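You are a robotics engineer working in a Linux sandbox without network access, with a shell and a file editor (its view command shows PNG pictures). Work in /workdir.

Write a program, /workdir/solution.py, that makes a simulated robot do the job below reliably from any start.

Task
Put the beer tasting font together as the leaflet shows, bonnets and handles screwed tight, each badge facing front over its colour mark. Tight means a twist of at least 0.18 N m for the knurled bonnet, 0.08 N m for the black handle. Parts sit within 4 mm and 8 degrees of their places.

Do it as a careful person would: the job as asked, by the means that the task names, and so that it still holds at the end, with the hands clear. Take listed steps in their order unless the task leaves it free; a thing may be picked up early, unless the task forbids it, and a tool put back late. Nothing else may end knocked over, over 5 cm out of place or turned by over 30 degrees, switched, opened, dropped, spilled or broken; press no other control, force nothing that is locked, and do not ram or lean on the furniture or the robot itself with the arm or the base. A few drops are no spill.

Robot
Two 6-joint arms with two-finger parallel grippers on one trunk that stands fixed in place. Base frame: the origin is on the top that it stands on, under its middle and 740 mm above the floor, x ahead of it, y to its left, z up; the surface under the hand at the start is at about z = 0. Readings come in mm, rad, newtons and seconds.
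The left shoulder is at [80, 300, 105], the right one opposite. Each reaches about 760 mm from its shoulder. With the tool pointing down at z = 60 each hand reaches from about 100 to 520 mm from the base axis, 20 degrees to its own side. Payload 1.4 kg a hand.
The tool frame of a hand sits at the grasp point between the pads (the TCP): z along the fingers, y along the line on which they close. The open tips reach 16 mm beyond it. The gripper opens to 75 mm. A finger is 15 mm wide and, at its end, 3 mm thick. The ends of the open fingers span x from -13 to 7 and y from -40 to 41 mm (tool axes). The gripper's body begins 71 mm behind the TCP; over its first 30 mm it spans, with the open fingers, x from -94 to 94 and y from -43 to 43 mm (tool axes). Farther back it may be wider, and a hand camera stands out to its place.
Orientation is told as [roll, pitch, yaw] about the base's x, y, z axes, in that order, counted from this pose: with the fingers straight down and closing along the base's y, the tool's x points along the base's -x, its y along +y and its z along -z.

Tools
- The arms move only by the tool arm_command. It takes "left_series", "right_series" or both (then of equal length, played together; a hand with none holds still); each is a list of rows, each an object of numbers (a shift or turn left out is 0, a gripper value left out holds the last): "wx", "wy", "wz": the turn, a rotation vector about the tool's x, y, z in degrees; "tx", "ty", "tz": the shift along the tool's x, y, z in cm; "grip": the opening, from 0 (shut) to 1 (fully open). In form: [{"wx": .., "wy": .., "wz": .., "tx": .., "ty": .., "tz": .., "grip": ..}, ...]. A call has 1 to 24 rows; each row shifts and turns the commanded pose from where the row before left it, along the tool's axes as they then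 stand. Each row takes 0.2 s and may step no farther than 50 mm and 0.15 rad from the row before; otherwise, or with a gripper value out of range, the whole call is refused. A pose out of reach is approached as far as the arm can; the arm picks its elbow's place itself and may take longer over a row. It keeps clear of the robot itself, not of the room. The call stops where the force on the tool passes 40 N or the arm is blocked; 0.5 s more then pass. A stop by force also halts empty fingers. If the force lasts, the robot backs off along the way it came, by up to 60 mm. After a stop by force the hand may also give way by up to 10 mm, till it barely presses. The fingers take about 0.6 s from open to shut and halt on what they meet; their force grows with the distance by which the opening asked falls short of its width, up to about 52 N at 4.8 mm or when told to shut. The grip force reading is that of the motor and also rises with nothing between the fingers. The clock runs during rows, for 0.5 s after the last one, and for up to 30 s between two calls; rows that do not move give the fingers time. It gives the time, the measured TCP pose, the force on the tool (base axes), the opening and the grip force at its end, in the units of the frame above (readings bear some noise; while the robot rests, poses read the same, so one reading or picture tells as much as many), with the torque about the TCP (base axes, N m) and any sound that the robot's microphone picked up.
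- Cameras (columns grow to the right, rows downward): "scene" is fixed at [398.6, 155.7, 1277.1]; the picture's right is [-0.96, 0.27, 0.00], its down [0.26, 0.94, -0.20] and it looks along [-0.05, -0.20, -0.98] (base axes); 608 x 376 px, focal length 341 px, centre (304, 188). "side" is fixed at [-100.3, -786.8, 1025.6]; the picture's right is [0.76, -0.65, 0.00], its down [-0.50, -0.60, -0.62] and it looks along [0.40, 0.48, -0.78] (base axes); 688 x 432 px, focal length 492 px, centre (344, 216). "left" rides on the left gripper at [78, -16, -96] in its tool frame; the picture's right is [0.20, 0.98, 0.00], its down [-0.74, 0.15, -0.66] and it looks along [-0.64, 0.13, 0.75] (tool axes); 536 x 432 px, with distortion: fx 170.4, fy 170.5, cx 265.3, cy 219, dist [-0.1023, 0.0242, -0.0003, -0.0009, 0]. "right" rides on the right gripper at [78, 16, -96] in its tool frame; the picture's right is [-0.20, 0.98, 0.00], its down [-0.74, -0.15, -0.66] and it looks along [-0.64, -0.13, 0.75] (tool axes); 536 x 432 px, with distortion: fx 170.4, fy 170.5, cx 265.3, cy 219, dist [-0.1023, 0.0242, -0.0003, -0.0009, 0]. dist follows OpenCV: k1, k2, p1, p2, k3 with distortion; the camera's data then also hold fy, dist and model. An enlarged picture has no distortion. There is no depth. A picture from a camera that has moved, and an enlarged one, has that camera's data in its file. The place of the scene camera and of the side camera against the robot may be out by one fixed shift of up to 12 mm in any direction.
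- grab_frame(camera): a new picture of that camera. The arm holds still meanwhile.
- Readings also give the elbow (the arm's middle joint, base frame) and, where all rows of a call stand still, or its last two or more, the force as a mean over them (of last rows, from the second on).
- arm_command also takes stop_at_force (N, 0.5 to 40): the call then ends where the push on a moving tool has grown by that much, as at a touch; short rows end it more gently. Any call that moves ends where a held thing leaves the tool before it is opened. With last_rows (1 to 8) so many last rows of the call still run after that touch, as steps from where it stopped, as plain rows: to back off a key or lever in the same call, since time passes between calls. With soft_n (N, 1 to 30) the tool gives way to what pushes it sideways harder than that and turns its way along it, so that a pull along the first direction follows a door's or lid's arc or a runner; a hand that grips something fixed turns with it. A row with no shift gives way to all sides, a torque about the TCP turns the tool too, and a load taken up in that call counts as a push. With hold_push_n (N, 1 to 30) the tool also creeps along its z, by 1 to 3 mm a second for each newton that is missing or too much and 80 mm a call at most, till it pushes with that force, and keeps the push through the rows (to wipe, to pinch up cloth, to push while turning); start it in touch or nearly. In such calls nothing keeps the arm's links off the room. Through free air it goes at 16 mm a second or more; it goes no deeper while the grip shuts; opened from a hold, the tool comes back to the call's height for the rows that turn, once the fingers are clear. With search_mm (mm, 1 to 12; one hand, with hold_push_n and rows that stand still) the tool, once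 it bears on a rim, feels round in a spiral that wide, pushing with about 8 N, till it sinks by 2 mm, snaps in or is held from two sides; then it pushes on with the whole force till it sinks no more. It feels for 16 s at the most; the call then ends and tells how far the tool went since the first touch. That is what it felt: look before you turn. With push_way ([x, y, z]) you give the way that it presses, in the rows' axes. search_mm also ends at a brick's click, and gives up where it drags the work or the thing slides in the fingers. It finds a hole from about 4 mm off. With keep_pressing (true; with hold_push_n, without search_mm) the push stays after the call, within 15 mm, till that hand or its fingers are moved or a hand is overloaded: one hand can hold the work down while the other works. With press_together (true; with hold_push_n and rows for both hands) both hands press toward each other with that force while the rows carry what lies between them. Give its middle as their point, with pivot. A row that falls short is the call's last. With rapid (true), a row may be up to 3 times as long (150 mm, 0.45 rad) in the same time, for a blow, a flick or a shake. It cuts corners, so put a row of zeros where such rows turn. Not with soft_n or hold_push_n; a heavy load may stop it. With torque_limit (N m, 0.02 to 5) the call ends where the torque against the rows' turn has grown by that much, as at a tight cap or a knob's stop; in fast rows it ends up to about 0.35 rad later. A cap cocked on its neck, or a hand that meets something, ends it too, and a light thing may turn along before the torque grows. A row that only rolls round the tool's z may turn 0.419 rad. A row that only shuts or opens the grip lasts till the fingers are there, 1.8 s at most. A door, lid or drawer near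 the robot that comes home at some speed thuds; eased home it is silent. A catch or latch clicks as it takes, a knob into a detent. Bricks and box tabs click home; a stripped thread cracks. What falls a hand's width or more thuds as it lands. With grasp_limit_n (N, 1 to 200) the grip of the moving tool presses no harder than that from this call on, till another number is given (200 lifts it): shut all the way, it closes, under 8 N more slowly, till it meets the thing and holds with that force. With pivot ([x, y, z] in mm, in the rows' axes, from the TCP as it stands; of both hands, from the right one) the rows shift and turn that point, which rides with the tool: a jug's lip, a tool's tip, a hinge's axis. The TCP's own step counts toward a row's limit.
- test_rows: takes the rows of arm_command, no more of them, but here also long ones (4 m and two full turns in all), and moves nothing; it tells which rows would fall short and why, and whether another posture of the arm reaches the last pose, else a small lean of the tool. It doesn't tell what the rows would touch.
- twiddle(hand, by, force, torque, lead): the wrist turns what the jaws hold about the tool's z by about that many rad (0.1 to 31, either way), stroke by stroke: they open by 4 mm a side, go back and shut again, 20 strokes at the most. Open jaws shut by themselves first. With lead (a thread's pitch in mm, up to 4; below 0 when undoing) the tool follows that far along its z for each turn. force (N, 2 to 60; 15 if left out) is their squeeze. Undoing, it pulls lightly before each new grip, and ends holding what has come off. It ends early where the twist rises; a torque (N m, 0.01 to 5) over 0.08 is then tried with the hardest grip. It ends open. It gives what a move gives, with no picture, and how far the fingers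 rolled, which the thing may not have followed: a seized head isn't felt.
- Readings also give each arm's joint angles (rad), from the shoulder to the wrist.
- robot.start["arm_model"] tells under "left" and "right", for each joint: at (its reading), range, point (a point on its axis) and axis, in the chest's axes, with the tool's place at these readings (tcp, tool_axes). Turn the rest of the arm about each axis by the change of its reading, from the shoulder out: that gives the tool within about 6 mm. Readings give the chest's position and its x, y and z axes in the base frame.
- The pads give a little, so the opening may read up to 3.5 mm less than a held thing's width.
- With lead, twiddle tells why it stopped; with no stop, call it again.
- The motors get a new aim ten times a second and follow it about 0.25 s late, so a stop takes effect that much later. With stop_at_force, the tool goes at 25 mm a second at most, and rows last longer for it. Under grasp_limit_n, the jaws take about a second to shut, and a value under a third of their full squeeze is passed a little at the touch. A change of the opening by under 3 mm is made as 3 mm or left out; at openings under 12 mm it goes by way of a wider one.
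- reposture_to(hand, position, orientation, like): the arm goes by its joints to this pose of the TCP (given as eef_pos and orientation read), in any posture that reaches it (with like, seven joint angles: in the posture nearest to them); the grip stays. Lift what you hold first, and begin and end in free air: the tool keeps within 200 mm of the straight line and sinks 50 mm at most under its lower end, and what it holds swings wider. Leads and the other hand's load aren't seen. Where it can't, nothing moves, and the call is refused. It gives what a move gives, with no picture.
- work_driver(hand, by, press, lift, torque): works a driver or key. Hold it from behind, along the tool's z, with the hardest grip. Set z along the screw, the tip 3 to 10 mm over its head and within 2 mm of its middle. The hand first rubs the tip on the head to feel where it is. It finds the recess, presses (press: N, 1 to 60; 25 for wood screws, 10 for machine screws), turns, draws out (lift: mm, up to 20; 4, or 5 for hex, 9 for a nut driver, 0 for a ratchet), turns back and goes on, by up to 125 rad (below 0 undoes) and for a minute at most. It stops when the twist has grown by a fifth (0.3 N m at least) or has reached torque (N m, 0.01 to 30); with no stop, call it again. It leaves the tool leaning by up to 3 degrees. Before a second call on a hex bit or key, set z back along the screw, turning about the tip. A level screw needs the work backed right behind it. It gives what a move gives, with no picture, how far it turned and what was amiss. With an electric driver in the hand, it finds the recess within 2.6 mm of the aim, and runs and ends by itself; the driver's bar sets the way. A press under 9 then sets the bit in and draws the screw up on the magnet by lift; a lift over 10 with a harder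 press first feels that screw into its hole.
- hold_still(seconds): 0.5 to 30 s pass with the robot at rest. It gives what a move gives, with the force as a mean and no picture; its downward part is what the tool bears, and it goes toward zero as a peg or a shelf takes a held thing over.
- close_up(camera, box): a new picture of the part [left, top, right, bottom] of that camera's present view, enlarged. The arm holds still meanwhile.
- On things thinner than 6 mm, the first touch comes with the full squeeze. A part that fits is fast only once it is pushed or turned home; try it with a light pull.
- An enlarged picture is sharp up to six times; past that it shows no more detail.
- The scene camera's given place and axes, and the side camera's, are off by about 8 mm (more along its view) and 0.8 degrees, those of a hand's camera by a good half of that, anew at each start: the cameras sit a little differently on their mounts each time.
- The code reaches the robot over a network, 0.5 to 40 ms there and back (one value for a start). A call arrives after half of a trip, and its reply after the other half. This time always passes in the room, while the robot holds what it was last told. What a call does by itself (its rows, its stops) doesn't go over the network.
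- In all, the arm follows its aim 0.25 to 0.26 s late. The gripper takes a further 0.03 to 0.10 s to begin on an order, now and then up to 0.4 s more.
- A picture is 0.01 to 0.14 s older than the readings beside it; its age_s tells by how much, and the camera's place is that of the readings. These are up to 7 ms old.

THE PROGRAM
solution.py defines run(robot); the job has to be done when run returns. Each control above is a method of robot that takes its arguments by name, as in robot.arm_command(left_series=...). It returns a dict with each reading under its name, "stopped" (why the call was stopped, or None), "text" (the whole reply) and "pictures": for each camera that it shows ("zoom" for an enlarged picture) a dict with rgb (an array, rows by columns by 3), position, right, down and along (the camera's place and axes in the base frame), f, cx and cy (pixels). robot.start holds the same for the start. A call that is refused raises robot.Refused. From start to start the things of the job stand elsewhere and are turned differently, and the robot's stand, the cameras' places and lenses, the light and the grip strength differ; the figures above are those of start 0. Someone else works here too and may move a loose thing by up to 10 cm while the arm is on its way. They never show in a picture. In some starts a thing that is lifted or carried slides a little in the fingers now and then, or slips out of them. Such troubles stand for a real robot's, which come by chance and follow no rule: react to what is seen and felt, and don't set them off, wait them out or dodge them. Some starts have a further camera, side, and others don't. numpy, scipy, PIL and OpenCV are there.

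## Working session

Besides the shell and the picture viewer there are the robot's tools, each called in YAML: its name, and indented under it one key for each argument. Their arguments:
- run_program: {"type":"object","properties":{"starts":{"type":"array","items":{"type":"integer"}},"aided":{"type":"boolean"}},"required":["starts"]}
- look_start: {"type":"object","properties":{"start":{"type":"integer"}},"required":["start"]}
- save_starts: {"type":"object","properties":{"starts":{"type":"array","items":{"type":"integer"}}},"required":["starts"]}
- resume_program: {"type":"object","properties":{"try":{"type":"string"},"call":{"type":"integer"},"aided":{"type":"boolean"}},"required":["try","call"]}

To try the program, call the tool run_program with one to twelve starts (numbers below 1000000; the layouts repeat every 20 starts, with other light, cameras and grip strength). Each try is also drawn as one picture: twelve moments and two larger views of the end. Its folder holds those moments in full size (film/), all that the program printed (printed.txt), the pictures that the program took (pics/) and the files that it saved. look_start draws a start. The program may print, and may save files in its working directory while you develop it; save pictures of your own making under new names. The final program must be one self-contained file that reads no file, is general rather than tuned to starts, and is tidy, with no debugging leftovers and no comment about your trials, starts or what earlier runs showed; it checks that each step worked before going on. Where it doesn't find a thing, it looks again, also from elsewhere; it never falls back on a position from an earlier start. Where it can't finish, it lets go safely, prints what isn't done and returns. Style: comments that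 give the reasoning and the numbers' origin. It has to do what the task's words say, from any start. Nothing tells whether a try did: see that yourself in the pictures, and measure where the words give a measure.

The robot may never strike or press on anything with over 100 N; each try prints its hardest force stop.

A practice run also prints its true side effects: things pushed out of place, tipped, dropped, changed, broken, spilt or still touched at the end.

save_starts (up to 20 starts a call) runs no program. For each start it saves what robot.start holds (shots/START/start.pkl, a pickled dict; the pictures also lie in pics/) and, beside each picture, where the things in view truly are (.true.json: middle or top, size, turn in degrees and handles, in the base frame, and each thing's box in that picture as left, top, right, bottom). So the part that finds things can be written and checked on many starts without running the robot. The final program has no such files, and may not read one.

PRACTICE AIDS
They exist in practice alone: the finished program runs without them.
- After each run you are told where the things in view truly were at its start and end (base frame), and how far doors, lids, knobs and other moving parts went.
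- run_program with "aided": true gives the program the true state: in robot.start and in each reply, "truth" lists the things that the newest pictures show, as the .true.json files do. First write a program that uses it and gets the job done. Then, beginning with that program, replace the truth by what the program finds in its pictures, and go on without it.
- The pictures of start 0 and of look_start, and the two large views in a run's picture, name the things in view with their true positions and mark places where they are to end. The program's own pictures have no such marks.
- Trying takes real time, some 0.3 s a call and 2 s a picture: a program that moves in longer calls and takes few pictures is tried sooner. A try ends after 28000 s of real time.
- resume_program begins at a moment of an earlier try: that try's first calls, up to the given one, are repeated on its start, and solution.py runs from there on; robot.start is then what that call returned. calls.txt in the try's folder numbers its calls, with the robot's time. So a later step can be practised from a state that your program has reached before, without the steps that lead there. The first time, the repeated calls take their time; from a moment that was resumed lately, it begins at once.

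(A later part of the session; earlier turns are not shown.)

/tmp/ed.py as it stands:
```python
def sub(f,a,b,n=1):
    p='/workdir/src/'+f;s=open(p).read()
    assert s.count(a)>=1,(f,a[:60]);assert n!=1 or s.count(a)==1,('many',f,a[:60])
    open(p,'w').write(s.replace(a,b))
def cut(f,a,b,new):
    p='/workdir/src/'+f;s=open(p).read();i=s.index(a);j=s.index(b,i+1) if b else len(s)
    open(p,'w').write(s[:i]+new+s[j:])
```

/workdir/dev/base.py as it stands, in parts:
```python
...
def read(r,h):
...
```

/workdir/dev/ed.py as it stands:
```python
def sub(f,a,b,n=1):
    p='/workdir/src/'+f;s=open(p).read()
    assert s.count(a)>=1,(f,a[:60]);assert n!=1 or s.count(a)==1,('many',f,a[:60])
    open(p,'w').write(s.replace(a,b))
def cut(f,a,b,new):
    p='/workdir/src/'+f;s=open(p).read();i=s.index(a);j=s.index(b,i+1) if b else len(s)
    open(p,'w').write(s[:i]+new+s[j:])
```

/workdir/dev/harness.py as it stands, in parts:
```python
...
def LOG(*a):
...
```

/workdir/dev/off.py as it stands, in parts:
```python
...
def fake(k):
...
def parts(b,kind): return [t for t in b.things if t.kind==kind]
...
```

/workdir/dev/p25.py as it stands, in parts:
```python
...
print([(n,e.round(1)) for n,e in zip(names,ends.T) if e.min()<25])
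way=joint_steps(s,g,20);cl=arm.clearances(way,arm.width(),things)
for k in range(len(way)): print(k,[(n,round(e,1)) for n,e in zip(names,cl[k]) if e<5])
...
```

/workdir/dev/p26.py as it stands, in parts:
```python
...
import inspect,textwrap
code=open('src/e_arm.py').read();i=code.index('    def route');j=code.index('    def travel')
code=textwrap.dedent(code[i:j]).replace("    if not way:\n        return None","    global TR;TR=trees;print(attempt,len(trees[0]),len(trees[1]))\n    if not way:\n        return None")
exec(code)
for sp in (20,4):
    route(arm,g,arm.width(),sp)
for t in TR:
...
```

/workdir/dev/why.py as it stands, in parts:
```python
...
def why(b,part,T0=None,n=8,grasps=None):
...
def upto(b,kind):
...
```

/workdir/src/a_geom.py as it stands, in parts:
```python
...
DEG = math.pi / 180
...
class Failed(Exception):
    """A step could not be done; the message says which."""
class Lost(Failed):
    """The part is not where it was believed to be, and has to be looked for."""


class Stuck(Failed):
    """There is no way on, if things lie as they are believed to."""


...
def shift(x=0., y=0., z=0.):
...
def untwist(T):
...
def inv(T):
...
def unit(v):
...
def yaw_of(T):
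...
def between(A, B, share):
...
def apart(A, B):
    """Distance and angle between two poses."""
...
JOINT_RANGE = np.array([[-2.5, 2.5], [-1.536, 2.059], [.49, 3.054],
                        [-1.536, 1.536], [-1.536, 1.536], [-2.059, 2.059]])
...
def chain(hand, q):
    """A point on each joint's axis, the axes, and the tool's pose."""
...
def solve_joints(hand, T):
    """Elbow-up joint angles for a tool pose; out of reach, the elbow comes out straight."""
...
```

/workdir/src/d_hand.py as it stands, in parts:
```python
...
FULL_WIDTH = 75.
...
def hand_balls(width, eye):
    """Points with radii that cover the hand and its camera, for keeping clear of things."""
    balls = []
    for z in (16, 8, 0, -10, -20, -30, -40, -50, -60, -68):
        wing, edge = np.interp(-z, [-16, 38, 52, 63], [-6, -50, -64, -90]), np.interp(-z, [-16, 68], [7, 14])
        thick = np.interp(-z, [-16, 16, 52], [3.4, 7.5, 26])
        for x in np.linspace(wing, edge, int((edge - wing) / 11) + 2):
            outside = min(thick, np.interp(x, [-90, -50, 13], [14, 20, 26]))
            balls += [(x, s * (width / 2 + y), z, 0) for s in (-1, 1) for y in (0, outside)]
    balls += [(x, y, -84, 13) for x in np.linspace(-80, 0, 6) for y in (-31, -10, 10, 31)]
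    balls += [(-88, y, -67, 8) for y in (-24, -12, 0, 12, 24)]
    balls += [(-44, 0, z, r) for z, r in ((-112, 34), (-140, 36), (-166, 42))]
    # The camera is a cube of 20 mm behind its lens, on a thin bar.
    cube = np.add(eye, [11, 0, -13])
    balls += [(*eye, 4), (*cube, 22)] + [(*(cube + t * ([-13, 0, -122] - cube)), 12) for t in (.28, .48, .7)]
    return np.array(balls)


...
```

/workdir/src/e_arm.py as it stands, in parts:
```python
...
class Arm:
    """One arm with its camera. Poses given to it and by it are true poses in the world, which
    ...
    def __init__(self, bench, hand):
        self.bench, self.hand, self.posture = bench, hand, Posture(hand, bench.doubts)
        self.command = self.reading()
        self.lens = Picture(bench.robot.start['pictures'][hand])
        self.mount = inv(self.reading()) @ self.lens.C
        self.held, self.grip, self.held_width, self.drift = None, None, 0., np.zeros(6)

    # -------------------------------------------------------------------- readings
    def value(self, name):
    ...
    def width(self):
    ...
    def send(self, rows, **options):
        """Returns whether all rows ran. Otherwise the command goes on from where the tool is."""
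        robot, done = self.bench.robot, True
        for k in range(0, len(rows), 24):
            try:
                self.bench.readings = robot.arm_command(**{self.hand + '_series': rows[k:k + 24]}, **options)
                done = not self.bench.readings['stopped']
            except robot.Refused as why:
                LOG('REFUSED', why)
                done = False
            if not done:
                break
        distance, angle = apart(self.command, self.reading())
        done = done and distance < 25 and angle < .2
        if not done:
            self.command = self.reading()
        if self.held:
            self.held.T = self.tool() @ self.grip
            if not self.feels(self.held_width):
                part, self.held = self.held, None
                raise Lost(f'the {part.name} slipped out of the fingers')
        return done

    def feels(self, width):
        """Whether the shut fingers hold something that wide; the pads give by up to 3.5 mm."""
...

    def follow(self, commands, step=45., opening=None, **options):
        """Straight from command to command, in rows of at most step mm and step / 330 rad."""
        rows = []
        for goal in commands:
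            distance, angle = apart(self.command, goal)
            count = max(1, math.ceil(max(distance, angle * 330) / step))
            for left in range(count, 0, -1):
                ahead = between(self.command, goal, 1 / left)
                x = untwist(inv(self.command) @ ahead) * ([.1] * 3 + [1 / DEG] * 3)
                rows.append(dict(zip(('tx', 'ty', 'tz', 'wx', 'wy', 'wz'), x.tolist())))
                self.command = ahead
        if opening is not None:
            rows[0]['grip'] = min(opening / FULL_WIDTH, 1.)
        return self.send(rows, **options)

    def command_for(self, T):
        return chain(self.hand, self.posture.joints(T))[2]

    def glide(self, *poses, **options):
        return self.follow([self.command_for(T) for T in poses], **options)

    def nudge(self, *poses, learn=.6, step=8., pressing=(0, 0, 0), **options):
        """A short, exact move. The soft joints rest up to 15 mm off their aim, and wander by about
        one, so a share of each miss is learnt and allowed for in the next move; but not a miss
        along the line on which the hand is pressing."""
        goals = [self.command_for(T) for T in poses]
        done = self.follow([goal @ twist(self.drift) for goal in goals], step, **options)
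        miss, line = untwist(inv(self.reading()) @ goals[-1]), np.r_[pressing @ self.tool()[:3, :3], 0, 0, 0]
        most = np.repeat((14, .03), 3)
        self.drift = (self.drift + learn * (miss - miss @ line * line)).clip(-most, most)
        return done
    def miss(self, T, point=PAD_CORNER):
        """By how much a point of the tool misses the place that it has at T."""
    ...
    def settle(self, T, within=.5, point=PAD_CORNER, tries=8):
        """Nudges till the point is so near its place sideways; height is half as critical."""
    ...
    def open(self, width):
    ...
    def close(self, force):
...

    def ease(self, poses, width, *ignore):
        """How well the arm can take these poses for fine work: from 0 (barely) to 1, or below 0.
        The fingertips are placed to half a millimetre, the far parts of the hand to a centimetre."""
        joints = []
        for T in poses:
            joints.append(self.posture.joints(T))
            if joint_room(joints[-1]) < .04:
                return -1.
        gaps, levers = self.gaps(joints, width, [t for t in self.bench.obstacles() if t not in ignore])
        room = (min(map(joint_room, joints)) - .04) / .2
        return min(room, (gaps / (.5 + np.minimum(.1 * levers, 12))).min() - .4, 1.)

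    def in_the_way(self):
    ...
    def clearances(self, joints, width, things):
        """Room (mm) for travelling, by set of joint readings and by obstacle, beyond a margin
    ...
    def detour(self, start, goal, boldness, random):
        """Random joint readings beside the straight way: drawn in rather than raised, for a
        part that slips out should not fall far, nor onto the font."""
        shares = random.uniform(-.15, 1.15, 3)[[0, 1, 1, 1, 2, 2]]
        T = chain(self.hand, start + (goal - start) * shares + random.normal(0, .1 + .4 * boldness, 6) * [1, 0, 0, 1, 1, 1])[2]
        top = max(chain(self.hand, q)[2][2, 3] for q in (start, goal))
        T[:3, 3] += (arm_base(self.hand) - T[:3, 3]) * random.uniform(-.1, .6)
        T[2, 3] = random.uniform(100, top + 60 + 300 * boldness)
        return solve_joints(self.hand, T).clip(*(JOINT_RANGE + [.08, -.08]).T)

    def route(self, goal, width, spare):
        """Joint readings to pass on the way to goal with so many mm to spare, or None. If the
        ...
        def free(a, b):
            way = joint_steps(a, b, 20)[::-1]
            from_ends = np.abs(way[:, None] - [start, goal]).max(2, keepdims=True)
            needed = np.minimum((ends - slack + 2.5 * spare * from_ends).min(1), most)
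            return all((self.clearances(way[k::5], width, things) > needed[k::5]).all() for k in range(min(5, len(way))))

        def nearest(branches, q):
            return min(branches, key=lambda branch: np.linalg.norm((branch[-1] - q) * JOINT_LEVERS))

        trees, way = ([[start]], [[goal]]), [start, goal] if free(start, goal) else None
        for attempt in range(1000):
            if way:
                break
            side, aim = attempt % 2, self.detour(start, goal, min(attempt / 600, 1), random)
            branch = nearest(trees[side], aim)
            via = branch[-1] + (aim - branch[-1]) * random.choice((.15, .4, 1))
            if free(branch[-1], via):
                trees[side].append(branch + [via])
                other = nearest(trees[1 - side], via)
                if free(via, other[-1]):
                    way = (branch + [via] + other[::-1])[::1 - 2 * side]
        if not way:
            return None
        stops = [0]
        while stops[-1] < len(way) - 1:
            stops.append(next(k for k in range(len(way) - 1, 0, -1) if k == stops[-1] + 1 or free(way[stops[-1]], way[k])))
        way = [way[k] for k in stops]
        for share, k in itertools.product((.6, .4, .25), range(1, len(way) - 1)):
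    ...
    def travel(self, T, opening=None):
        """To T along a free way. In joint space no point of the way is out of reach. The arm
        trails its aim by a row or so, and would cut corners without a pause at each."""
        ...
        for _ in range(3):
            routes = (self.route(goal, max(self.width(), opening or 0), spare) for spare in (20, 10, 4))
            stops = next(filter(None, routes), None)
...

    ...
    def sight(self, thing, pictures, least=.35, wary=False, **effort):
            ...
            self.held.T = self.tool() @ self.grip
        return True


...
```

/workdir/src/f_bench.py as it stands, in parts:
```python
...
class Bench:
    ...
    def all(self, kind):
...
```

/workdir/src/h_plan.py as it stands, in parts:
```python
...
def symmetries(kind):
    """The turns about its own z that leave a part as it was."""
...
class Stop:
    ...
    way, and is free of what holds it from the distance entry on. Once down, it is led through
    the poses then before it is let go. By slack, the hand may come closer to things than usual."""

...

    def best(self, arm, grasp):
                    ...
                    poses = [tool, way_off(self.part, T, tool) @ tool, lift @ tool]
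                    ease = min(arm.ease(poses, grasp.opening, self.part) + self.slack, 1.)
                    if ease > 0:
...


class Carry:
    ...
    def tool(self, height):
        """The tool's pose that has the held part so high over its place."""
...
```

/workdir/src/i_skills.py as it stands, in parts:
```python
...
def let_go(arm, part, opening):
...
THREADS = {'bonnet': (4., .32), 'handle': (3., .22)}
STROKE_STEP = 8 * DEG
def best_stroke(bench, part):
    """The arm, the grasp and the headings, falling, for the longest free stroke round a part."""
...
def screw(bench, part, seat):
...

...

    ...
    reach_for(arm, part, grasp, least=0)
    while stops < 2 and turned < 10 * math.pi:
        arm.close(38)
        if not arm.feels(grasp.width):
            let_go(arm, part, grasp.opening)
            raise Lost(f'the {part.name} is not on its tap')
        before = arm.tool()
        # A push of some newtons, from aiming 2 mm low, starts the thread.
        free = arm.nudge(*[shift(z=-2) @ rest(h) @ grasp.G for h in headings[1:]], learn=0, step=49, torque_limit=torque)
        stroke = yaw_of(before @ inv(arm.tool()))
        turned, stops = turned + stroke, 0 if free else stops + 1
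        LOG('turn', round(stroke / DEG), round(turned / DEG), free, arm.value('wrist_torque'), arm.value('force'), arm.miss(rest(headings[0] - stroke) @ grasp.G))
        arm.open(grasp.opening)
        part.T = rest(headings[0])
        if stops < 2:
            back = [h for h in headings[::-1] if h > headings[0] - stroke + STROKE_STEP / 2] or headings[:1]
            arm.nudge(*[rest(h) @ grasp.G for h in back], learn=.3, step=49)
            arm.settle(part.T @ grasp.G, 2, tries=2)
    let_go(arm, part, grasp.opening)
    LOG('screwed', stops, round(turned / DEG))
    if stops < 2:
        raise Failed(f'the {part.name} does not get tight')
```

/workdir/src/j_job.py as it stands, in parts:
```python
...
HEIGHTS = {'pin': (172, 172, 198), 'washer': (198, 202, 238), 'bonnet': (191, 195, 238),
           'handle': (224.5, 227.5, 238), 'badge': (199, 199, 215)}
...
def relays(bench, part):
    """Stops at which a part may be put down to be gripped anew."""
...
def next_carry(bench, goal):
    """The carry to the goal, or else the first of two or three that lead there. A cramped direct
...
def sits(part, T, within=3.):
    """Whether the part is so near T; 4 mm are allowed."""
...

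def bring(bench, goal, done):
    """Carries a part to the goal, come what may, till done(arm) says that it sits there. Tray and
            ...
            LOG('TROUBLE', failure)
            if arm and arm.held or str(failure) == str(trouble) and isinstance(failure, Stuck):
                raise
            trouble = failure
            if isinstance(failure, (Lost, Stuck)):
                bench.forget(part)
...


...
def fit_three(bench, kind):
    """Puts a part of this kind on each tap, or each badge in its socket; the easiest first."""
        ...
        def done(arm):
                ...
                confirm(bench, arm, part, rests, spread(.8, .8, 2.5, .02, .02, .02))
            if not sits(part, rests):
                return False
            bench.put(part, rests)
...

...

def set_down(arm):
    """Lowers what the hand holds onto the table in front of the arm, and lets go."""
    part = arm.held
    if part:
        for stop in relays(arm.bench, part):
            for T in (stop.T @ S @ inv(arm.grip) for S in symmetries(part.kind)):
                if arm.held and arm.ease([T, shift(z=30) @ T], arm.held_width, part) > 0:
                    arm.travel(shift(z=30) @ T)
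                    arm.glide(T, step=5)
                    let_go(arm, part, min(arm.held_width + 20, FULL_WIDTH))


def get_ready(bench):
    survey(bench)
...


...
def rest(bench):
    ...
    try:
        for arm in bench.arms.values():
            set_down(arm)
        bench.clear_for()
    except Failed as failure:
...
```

```bash
cd /workdir; python - <<'E'
exec(open('/workdir/dev/ed.py').read())
sub('e_arm.py','''"""Random joint readings beside the straight way: drawn in''','''"""A random pose beside the straight way: drawn in''')
sub('e_arm.py','''        return solve_joints(self.hand, T).clip(*(JOINT_RANGE + [.08, -.08]).T)
''','''        return T
''')
sub('e_arm.py','''            side, aim = attempt % 2, self.detour(start, goal, min(attempt / 600, 1), random)
''','''            side, aim = attempt % 2, self.detour(start, goal, min(attempt / 600, 1), random)
            if len(trees[side]) < attempt / 20:
                # This end is hemmed in, so the way out is felt for by short steps to all sides.
                tip = trees[side][random.integers(len(trees[side]))][-1]
                aim = shift(*random.normal(0, 50, 3)) @ chain(self.hand, tip)[2]
            aim = solve_joints(self.hand, aim).clip(*(JOINT_RANGE + [.08, -.08]).T)
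''')
# bumps
sub('e_arm.py','''        self.held, self.grip, self.held_width, self.drift = None, None, 0., np.zeros(6)
''','''        self.held, self.grip, self.held_width = None, None, 0.
        self.drift, self.bumps = np.zeros(6), []
''')
cut('e_arm.py','    def follow(self','    def command_for','''    def follow(self, commands, step=45., opening=None, **options):
        """Straight from command to command. If the hand bumps into something, it eases off and
        the place is shunned from then on. In free moves and in the presses that are meant, the
        readings stay under 19 N and 0.8 N m."""
        before = [self.command, *commands][-2]
        done = self.send(self.rows(commands, step, opening), **options)
        halted = any(word in (self.bench.readings['stopped'] or '') for word in ('force on the tool', 'blocked'))
        if halted or np.linalg.norm(self.value('force')) > 24 or np.linalg.norm(self.value('wrist_torque')) > 1.2:
            self.bumps.append(self.tool())
            if done:
                self.send(self.rows([before], 10))
            raise Bumped(f'the {self.hand} hand has bumped into something')
        return done

    def rows(self, commands, step, opening=None):
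        """Rows of at most step mm and step / 330 rad that lead through the commands."""
        rows = []
        for goal in commands:
            distance, angle = apart(self.command, goal)
            count = max(1, math.ceil(max(distance, angle * 330) / step))
            for left in range(count, 0, -1):
                ahead = between(self.command, goal, 1 / left)
                x = untwist(inv(self.command) @ ahead) * ([.1] * 3 + [1 / DEG] * 3)
                rows.append(dict(zip(('tx', 'ty', 'tz', 'wx', 'wy', 'wz'), x.tolist())))
                self.command = ahead
        if opening is not None:
            rows[0]['grip'] = min(opening / FULL_WIDTH, 1.)
        return rows

''')
sub('a_geom.py','''class Stuck(Failed):''','''class Bumped(Failed):
    """A hand has met something where the way was believed to be free."""


class Stuck(Failed):''')
sub('e_arm.py','''    def ease(self, poses, width, *ignore):
        """How well the arm can take these poses for fine work: from 0 (barely) to 1, or below 0.
        The fingertips are placed to half a millimetre, the far parts of the hand to a centimetre."""''','''    def ease(self, poses, width, *ignore, slack=0.):
        """How well the arm can take these poses for fine work: from 0 (barely) to 1, or below 0.
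        The fingertips are placed to half a millimetre, the far parts of the hand to a centimetre.
        By slack, the hand may come closer to things than that."""''')
sub('e_arm.py','''        return min(room, (gaps / (.5 + np.minimum(.1 * levers, 12))).min() - .4, 1.)
''','''        ease = min(slack + min(room, (gaps / (.5 + np.minimum(.1 * levers, 12))).min() - .4), 1.)
        bumps = sum(any(np.less(apart(T, bump), (25, .3)).all() for T in poses) for bump in self.bumps)
        return min(ease, ease * .05 ** bumps)
''')
sub('h_plan.py','ease = min(arm.ease(poses, grasp.opening, self.part) + self.slack, 1.)','ease = arm.ease(poses, grasp.opening, self.part, slack=self.slack)')
sub('h_plan.py',''' By slack, the hand may come closer to things than usual."""''',''' slack is as in Arm.ease."""''')
E
python dev/p26.py 2>&1 | tail -8; grep -n "self.bench.readings\b\|bench.readings" src/*.py | head
```

```text
[0.01 0.14 2.   0.79 0.59 1.12] [ 1.23 -0.62  2.53  0.94  0.57  1.09] [ 191.95 -170.     55.53] [ 0.55  0.   -0.83] 0.5227862963662222
[('table', array([-37.5, -29.6])), ('self', array([148.3,   5.7])), ('font', array([ 3.8, 41.4])), ('pin', array([10.2, 91. ])), ('washer', array([ 5., 91.])), ('bonnet', array([-0.6, 91. ])), ('handle board', array([13.1, 91. ])), ('blue badge', array([ 6.9, 91. ])), ('grid', array([22.4, 90. ]))]
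999 3 359
999 8 396
[0.01 0.14 1.91 0.75 0.59 1.12] [0.03 0.17 2.03 0.85 0.59 1.14]
[ 385.39 -356.18   45.4 ] [ 400.   -350.71   64.39]
[-1.16 -1.38  0.57  0.4  -0.85 -1.98] [2.1  0.49 2.72 1.46 1.3  1.98]
[  42.02 -548.66   63.76] [478.08 101.16 474.15]
src/e_arm.py:19:        return self.bench.readings[f'{self.hand}_{name}']
src/e_arm.py:51:                self.bench.readings = robot.arm_command(**{self.hand + '_series': rows[k:k + 24]}, **options)
src/e_arm.py:52:                done = not self.bench.readings['stopped']
src/e_arm.py:79:        halted = any(word in (self.bench.readings['stopped'] or '') for word in ('force on the tool', 'blocked'))
```

```bash
cd /workdir; python - <<'E'
s=open('dev/p25.py').read()
s=s[:s.index('way=joint_steps')]+'''
T0=chain('right',s)[2];print(T0[:3,3],T0[:3,:3].round(2))
for nm,d in (('-toolz',-T0[:3,2]),('-x',-X),('+z',Z),('-y',-Y),('-x+z',unit(Z-X))):
  for a in (10,25,50,90):
    q=solve_joints('right',shift(*d*a)@T0);cl=arm.clearances([q],arm.width(),things)[0]
    print(nm,a,np.abs(q-s).max().round(2),[(n,float(round(e,1))) for n,e in zip(names,cl) if e<12])
gaps,lev=arm.gaps([s],arm.width(),things,arm.held)
balls=hand_balls(arm.width(),tuple(arm.mount[:3,3]))
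for n,gp in zip(names,gaps[:,0]):
    j=gp.argmin()
    if gp[j]<25: print(n,gp[j].round(1),j,len(balls),balls[j] if j<len(balls) else '')
'''
open('dev/p27.py','w').write(s)
E
python dev/p27.py | tail -32
```

```text
[0.01 0.14 2.   0.79 0.59 1.12] [ 1.23 -0.62  2.53  0.94  0.57  1.09] [ 191.95 -170.     55.53] [ 0.55  0.   -0.83] 0.5227862963662222
[('table', array([-37.5, -29.6])), ('self', array([148.3,   5.7])), ('font', array([ 3.8, 41.4])), ('pin', array([10.2, 91. ])), ('washer', array([ 5., 91.])), ('bonnet', array([-0.6, 91. ])), ('handle board', array([13.1, 91. ])), ('blue badge', array([ 6.9, 91. ])), ('grid', array([22.4, 90. ]))]
[ 389.  -355.1   52.6] [[-0.33  0.93  0.19]
 [ 0.74  0.37 -0.55]
 [-0.58 -0.04 -0.81]]
-toolz 10 0.04 [('table', -29.3), ('font', 0.5), ('pin', 5.2), ('washer', 1.1), ('bonnet', -5.0)]
-toolz 25 0.11 [('table', -17.0), ('font', -8.5), ('pin', -3.6), ('washer', -1.3), ('bonnet', -7.8)]
-toolz 50 0.22 [('table', 3.4), ('font', -26.1), ('pin', -14.8), ('washer', 0.5), ('bonnet', -6.5)]
-toolz 90 0.41 [('font', -10.5), ('pin', 1.3), ('pin', -11.9), ('washer', 11.6), ('washer', -12.8), ('bonnet', -16.9), ('bonnet', 2.9)]
-x 10 0.04 [('table', -37.5), ('font', -3.2), ('pin', 7.9), ('washer', 2.0), ('bonnet', -3.6), ('blue badge', 10.7)]
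-x 25 0.1 [('table', -37.6), ('font', -15.9), ('pin', 6.3), ('washer', 0.4), ('bonnet', -5.2)]
-x 50 0.2 [('table', -37.7), ('font', -6.8), ('pin', 11.5), ('washer', 5.7), ('bonnet', 0.2), ('handle board', 9.1), ('yellow badge', 5.7)]
-x 90 0.35 [('table', -37.9), ('handle board', 10.5), ('yellow badge', 5.0)]
+z 10 0.04 [('table', -27.5), ('font', -1.6), ('pin', 10.9), ('washer', 7.1), ('bonnet', 1.1), ('blue badge', 7.0)]
+z 25 0.1 [('table', -12.5), ('font', -7.4), ('pin', 10.8), ('bonnet', 6.9), ('blue badge', 5.6)]
+z 50 0.2 [('font', -22.2), ('pin', -4.5), ('washer', 9.1), ('bonnet', 0.6), ('blue badge', 10.1)]
+z 90 0.36 [('font', -26.9), ('pin', -16.7), ('washer', -19.4), ('bonnet', -24.6)]
-y 10 0.04 [('table', -37.6), ('font', 1.3), ('bonnet', 8.7), ('handle board', 8.2), ('blue badge', -0.9)]
-y 25 0.09 [('table', -37.7), ('font', 1.8), ('handle board', -0.3), ('blue badge', -0.8)]
-y 50 0.18 [('table', -38.0), ('handle board', -1.2), ('yellow badge', 11.2), ('blue badge', -7.4)]
-y 90 0.31 [('table', -38.4), ('handle board', 0.2), ('yellow badge', 2.9), ('blue badge', -9.1)]
-x+z 10 0.03 [('table', -30.4), ('font', -5.2), ('pin', 8.7), ('washer', 4.1), ('bonnet', -1.8), ('blue badge', 9.7)]
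-x+z 25 0.08 [('table', -19.9), ('font', -16.7), ('pin', 6.6), ('washer', 6.0), ('bonnet', -0.3), ('blue badge', 11.9)]
-x+z 50 0.17 [('table', -2.3), ('font', -19.0), ('pin', 8.1), ('bonnet', 9.9)]
-x+z 90 0.29 [('font', 5.6), ('yellow badge', 11.1)]
table 22.5 289 289 
font 11.8 285 289 [  85.36   15.58 -107.     22.  ]
pin 18.2 347 289 
washer 13.0 283 289 [ -44.    0. -166.   42.]
bonnet 7.4 283 289 [ -44.    0. -166.   42.]
handle board 13.1 290 289 
blue badge 6.9 323 289 
```

```bash
cd /workdir; python - <<'E'
exec(open('/workdir/dev/ed.py').read())
sub('e_arm.py','2.5 * spare * from_ends','2.5 * abs(spare) * from_ends')
sub('e_arm.py','for spare in (20, 10, 4))','for spare in (20, 10, 4, -3))')
s=open('dev/p26.py').read().replace('for sp in (20,4):\n    route(arm,g,arm.width(),sp)','for sp in (4,0,-3):\n    print(route(arm,g,arm.width(),sp))')
open('dev/p26.py','w').write(s)
E
./mk; time python dev/p26.py | tail -12
```

```text
[0.01 0.14 2.   0.79 0.59 1.12] [ 1.23 -0.62  2.53  0.94  0.57  1.09] [ 191.95 -170.     55.53] [ 0.55  0.   -0.83] 0.5227862963662222
[('table', array([-37.5, -29.6])), ('self', array([148.3,   5.7])), ('font', array([ 3.8, 41.4])), ('pin', array([10.2, 91. ])), ('washer', array([ 5., 91.])), ('bonnet', array([-0.6, 91. ])), ('handle board', array([13.1, 91. ])), ('blue badge', array([ 6.9, 91. ])), ('grid', array([22.4, 90. ]))]
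999 8 396
None
634 16 252
[array([0.  , 0.16, 1.87, 0.89, 0.58, 1.11]), array([-0.02,  0.21,  1.8 ,  0.89,  0.58,  1.08]), array([-0.15,  0.24,  1.72,  0.86,  0.54,  0.94]), array([-0.38, -0.03,  1.77,  0.86,  0.87,  1.31]), array([ 0.15, -0.57,  2.32,  1.22,  0.61,  1.4 ]), array([ 1.23, -0.62,  2.53,  0.94,  0.57,  1.09])]
376 19 143
[array([-0.11,  0.26,  1.79,  0.8 ,  0.55,  0.98]), array([-0.25,  0.35,  1.62,  0.8 ,  0.51,  0.83]), array([-0.28, -0.25,  1.39,  1.46,  0.25,  1.15]), array([ 1.23, -0.62,  2.53,  0.94,  0.57,  1.09])]
[-0.34  0.13  0.59  0.74  0.47  0.73] [0.01 1.   2.02 1.14 0.59 1.12]
[ 386.27 -531.76   49.52] [ 563.87 -355.1    84.18]
[-0.93 -0.81  1.31  0.82 -0.08  0.9 ] [2.1  0.12 2.53 1.46 1.07 1.9 ]
[  56.27 -516.44   63.76] [340.44   1.37 358.33]
real	1m2.747s
user	1m1.185s
sys	0m0.072s
```

```bash
cd /workdir; python - <<'E'
exec(open('/workdir/dev/ed.py').read())
sub('e_arm.py','for spare in (20, 10, 4, -3))','for spare in (20, 10, 4, 0, -3))')
sub('a_geom.py','''class Bumped(Failed):
    """A hand has met something where the way was believed to be free."""


''','')
sub('a_geom.py','"""The part is not where it was believed to be, and has to be looked for."""','"""Things are not where they were believed to be, so the part has to be looked for."""')
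sub('e_arm.py','raise Bumped(','raise Lost(')
sub('e_arm.py',"(self.bench.readings['stopped'] or '')","(self.bench.readings.get('stopped') or '')")
cut('i_skills.py','    while stops < 2 and turned',"    LOG('screwed'",'''    try:
        while stops < 2 and turned < 10 * math.pi:
            arm.close(38)
            if not arm.feels(grasp.width):
                raise Lost(f'the {part.name} is not on its tap')
            before = arm.tool()
            # A push of some newtons, from aiming 2 mm low, starts the thread.
            free = arm.nudge(*[shift(z=-2) @ rest(h) @ grasp.G for h in headings[1:]], learn=0, step=49, torque_limit=torque)
            stroke = yaw_of(before @ inv(arm.tool()))
            turned, stops = turned + stroke, 0 if free else stops + 1
            LOG('turn', round(stroke / DEG), round(turned / DEG), free, arm.value('wrist_torque'), arm.value('force'), arm.miss(rest(headings[0] - stroke) @ grasp.G))
            arm.open(grasp.opening)
            part.T = rest(headings[0])
            if stops < 2:
                back = [h for h in headings[::-1] if h > headings[0] - stroke + STROKE_STEP / 2] or headings[:1]
                arm.nudge(*[rest(h) @ grasp.G for h in back], learn=.3, step=49)
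                arm.settle(part.T @ grasp.G, 2, tries=2)
    finally:
        let_go(arm, part, grasp.opening)
''')
sub('j_job.py','''            if arm and arm.held or str(failure) == str(trouble) and isinstance(failure, Stuck):
                raise
            trouble = failure
''','''            if str(failure) == str(trouble) and isinstance(failure, Stuck):
                raise
            trouble = failure
            if arm and arm.held:
                set_down(arm)
''')
sub('j_job.py','''            if not sits(part, rests):
                return False''','''            if not sits(part, rests) and not sits(part, seat):
                return False''')
cut('j_job.py','def set_down','def get_ready','')
sub('j_job.py','def bring(bench','''def set_down(arm):
    """Lowers what the hand holds onto a free place, and lets go."""
    part = arm.held
    for stop in relays(arm.bench, part):
        for T in (stop.T @ S @ inv(arm.grip) for S in symmetries(part.kind)):
            if arm.ease([T, shift(z=30) @ T], arm.held_width, part) > 0:
                arm.travel(shift(z=30) @ T)
                arm.glide(T, step=5)
                return let_go(arm, part, min(arm.held_width + 20, FULL_WIDTH))
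    raise Failed(f'there is no place to put the {part.name} down')


def bring(bench''')
sub('j_job.py','''        for arm in bench.arms.values():
            set_down(arm)''','''        for arm in bench.arms.values():
            if arm.held:
                set_down(arm)''')
E
cat par; head -c 1500 dev/p5.py; echo; head -c 1800 dev/p6.py; echo; head -c 1500 dev/p11.py; grep -n "Lost" src/*.py | cut -c1-110
```

```text
#!/bin/bash
export OMP_NUM_THREADS=1 OPENBLAS_NUM_THREADS=1
python $1 0 1 2 3 4 5 6 7 8 9 > /tmp/o1 2>&1 & python $1 10 11 12 13 14 15 16 17 18 19 > /tmp/o2 2>&1; wait; cat /tmp/o1 /tmp/o2
exec(open('dev/rep.py').read())
class Got(Exception): pass
def bring(b,goal,*a):
    t0=time.time()
    try: c=next_carry(b,goal);print(goal.part.name,'D' if c.end is goal else 'R',c.arm.hand[0],round(c.ease,2),f'{time.time()-t0:.0f}s',end=' | ')
    except Failed: print(goal.part.name,'NONE',end=' | ')
for k in map(int,sys.argv[1:]):
    b=fake(k);b.wall.T=shift(y=max(FONTS[k][1],-190));print(k,end=' ')
    fit_tray(b);fit_grid(b);print()

exec(open('dev/off.py').read())
kind=os.environ.get('KIND','handle');N=int(os.environ.get('N',3))
for k in map(int,sys.argv[1:]):
    b=fake(k);b.parts=[t for t in b.things if t.kind];rng=np.random.default_rng(k);print(k,end=' ')
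    t,g=parts(b,'tray')[0],parts(b,'grid')[0];t.T=b.font.T@flat(TRAY_X,0,math.pi/2,8.2);g.T=shift(0,0,16)@t.T
    order=list(HEIGHTS)
    for kk in order[:order.index(kind)]:
        for p,y in zip(parts(b,kk),(95,0,-95)): p.T=b.font.T@shift(TAP_X,y,HEIGHTS[kk][0])
    for n in range(N):
        p=parts(b,kind)[n%3];T0=p.T;b.forget(p)
        while True:
            pt=T0[:3,3]+np.r_[rng.normal(0,35,2),0];p.T=lying(b,p,pt,rng.uniform(0,6.28)) if kind in RINGS else flat(*pt[:2],0,ground(b,pt))
            pts=apply(p.T,part_outline(p)[:,:3])
            if min(o.distance(pts).min() for o in b.things)>-1.5: break
        b.put(p,p.T);goal=Stop(p,b.font.T@shift(TAP_X*(kind!='badge'),(95,0,-95)[(n+k)%3],HEIGHTS[kind][1]),HEIGHTS[kind][2]-HEIGHTS[kind][1]);t0=time.time()
        try: c=next_carry(b,goal);print('D' if c.end is goal else 'R',round(c.ease,2),round(lean_of(c.grasp.G@FINGERS_DOWN)/DEG),c.grasp.cost,f'{time.time()-t0:.0f}s',end=' | ')
        except Failed:
            s=Stop(p,p.T,16);print('NONE',round(max(s.best(a,g)[0] for a in b.arms.values() for g in list_grasps(kind)),2),p.centre().round(),f'{time.time()-t0:.0f}s',end=' | ')
        p.T=T0
    print()

exec(open('dev/why.py').read())
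def bring(b,goal,*a):
    while True:
        t0=time.time()
        try: c=next_carry(b,goal);print(goal.part.colour[0],'D' if c.end is goal else 'R',c.arm.hand[0],round(c.ease,2),f'{time.time()-t0:.0f}s',end=' | ')
        except Failed: print(goal.part.colour,'NONE',end=' | ');return
        goal.part.T=c.end_T
        if c.end is goal: return
for k in map(int,sys.argv[1:]):
    b=fake(k);b.wall.T=shift(y=max(FONTS[k][1],-190));upto(b,'badge');B=parts(b,'badge');B.sort(key=lambda p:p.T[0,3]);b.marks=('yellow','blue','red');t0=time.time()
    for p,c in zip(B,('red','yellow','blue')): p.colour=c
    print(k,end=' ');fit_three(b,'badge');print(f'{time.time()-t0:.0f}s',flush=True)
src/a_geom.py:18:class Lost(Failed):
src/e_arm.py:66:                raise Lost(f'the {part.name} slipped out of the fingers')
src/e_arm.py:84:            raise Lost(f'the {self.hand} hand has bumped into something')
src/i_skills.py:30:            raise Lost(f'the {part.name} is not where it was')
src/i_skills.py:79:        raise Lost(f'the fingers missed the {part.name}')
src/i_skills.py:261:                raise Lost(f'the {part.name} is not on its tap')
src/j_job.py:59:    raise Lost(f'the {part.name} is not where it was put')
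src/j_job.py:79:    raise Lost(f'the {carry.start.part.name} does not go in')
src/j_job.py:122:            if isinstance(failure, (Lost, Stuck)):
```

```bash
cd /workdir; ./mk; (time ./par dev/p5.py) > /tmp/p5a 2>&1; python - <<'E'
exec(open('/workdir/dev/ed.py').read())
sub('d_hand.py','''    balls += [(x, y, -84, 13)''','''    # The wings' tips meet things some millimetres sooner than they seem to.
    balls += [(-87, s * (width / 2 + 7), -61, 9) for s in (-1, 1)]
    balls += [(x, y, -84, 13)''')
E
./mk; (time ./par dev/p5.py) > /tmp/p5b 2>&1; paste /tmp/p5a /tmp/p5b | cut -c1-170
```

```text
0 tray D l 0.89 0s | grid D r 0.91 0s | 	0 tray D l 0.89 0s | grid D r 0.91 0s | 
1 tray D l 0.89 0s | grid D r 0.72 0s | 	1 tray D l 0.89 0s | grid D r 0.72 0s | 
2 tray D l 0.74 0s | grid D r 0.66 0s | 	2 tray D l 0.74 0s | grid D r 0.66 0s | 
3 tray D l 0.89 0s | grid D r 0.72 0s | 	3 tray D l 0.89 0s | grid D r 0.72 0s | 
4 tray D l 0.69 0s | grid D r 0.94 0s | 	4 tray D l 0.69 0s | grid D r 0.94 0s | 
5 tray D l 0.84 0s | grid D r 0.94 0s | 	5 tray D l 0.84 0s | grid D r 0.94 0s | 
6 tray D l 0.89 0s | grid D r 0.94 0s | 	6 tray D l 0.89 0s | grid D r 0.94 0s | 
7 tray D l 0.89 0s | grid D r 0.93 0s | 	7 tray D l 0.89 0s | grid D r 0.93 0s | 
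8 tray D l 0.9 0s | grid D r 0.94 0s | 	8 tray D l 0.9 0s | grid D r 0.94 0s | 
9 tray D l 0.84 0s | grid D r 0.72 0s | 	9 tray D l 0.84 0s | grid D r 0.72 0s | 
10 tray D l 0.89 0s | grid D r 0.94 0s | 	10 tray D l 0.89 0s | grid D r 0.94 0s | 
11 tray D l 0.9 0s | grid D r 0.75 0s | 	11 tray D l 0.9 0s | grid D r 0.75 0s | 
12 tray D l 0.84 0s | grid D r 0.94 0s | 	12 tray D l 0.84 0s | grid D r 0.94 0s | 
13 tray D l 0.88 0s | grid D r 0.94 0s | 	13 tray D l 0.88 0s | grid D r 0.94 0s | 
14 tray D l 0.84 0s | grid D r 0.93 0s | 	14 tray D l 0.84 0s | grid D r 0.93 0s | 
15 tray D l 0.89 0s | grid D r 0.94 0s | 	15 tray D l 0.89 0s | grid D r 0.94 0s | 
16 tray D l 0.88 0s | grid D r 0.72 0s | 	16 tray D l 0.88 0s | grid D r 0.72 0s | 
17 tray D l 0.85 0s | grid D r 0.94 0s | 	17 tray D l 0.85 0s | grid D r 0.94 0s | 
18 tray D l 0.9 0s | grid D r 0.71 0s | 	18 tray D l 0.9 0s | grid D r 0.71 0s | 
19 tray D l 0.89 0s | grid D r 0.92 0s | 	19 tray D l 0.89 0s | grid D r 0.92 0s | 
	
real	0m11.370s	real	0m10.943s
user	0m20.983s	user	0m21.043s
sys	0m0.285s	sys	0m0.116s
```

```bash
cd /workdir; cat > dev/p28.py <<'E'
exec(open('dev/why.py').read())
if os.environ.get('OLD'):
    _hb=hand_balls
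    @functools.lru_cache(maxsize=64)
    def hand_balls(w,e):
        B=_hb(w,e);return B[~((B[:,0]==-87)&(B[:,3]==9))]
def bring(b,goal,*a):
    while True:
        try: c=next_carry(b,goal);print(('' if c.end is goal else 'R')+f'{c.ease:.2f}'[1:],end='')
        except Failed: print('NONE',end=' ');return
        goal.part.T=c.end_T
        if c.end is goal:
            if goal.part.kind in THREADS:
                try: print(f'/{len(best_stroke(b,goal.part)[2])}',end='')
                except Failed: print('/NOSTROKE',end='')
            print(end=' ');return
for k in map(int,sys.argv[1:]):
    b=fake(k);b.wall.T=shift(y=max(FONTS[k][1],-190));upto(b,'pin');B=parts(b,'badge');B.sort(key=lambda p:p.T[0,3]);b.marks=('yellow','blue','red');t0=time.time()
    for p,c in zip(B,('red','yellow','blue')): p.colour=c
    print(k,end=' ')
    for kind in HEIGHTS: print(kind[:2],end=' ');fit_three(b,kind)
    print(flush=True)
E
(time ./par dev/p28.py) > /tmp/p28b 2>&1; cat /tmp/p28b
```

```text
Still running in the background as job /tmp/bash_jobs.1000/f23d6499e640 (pid 7214).
```

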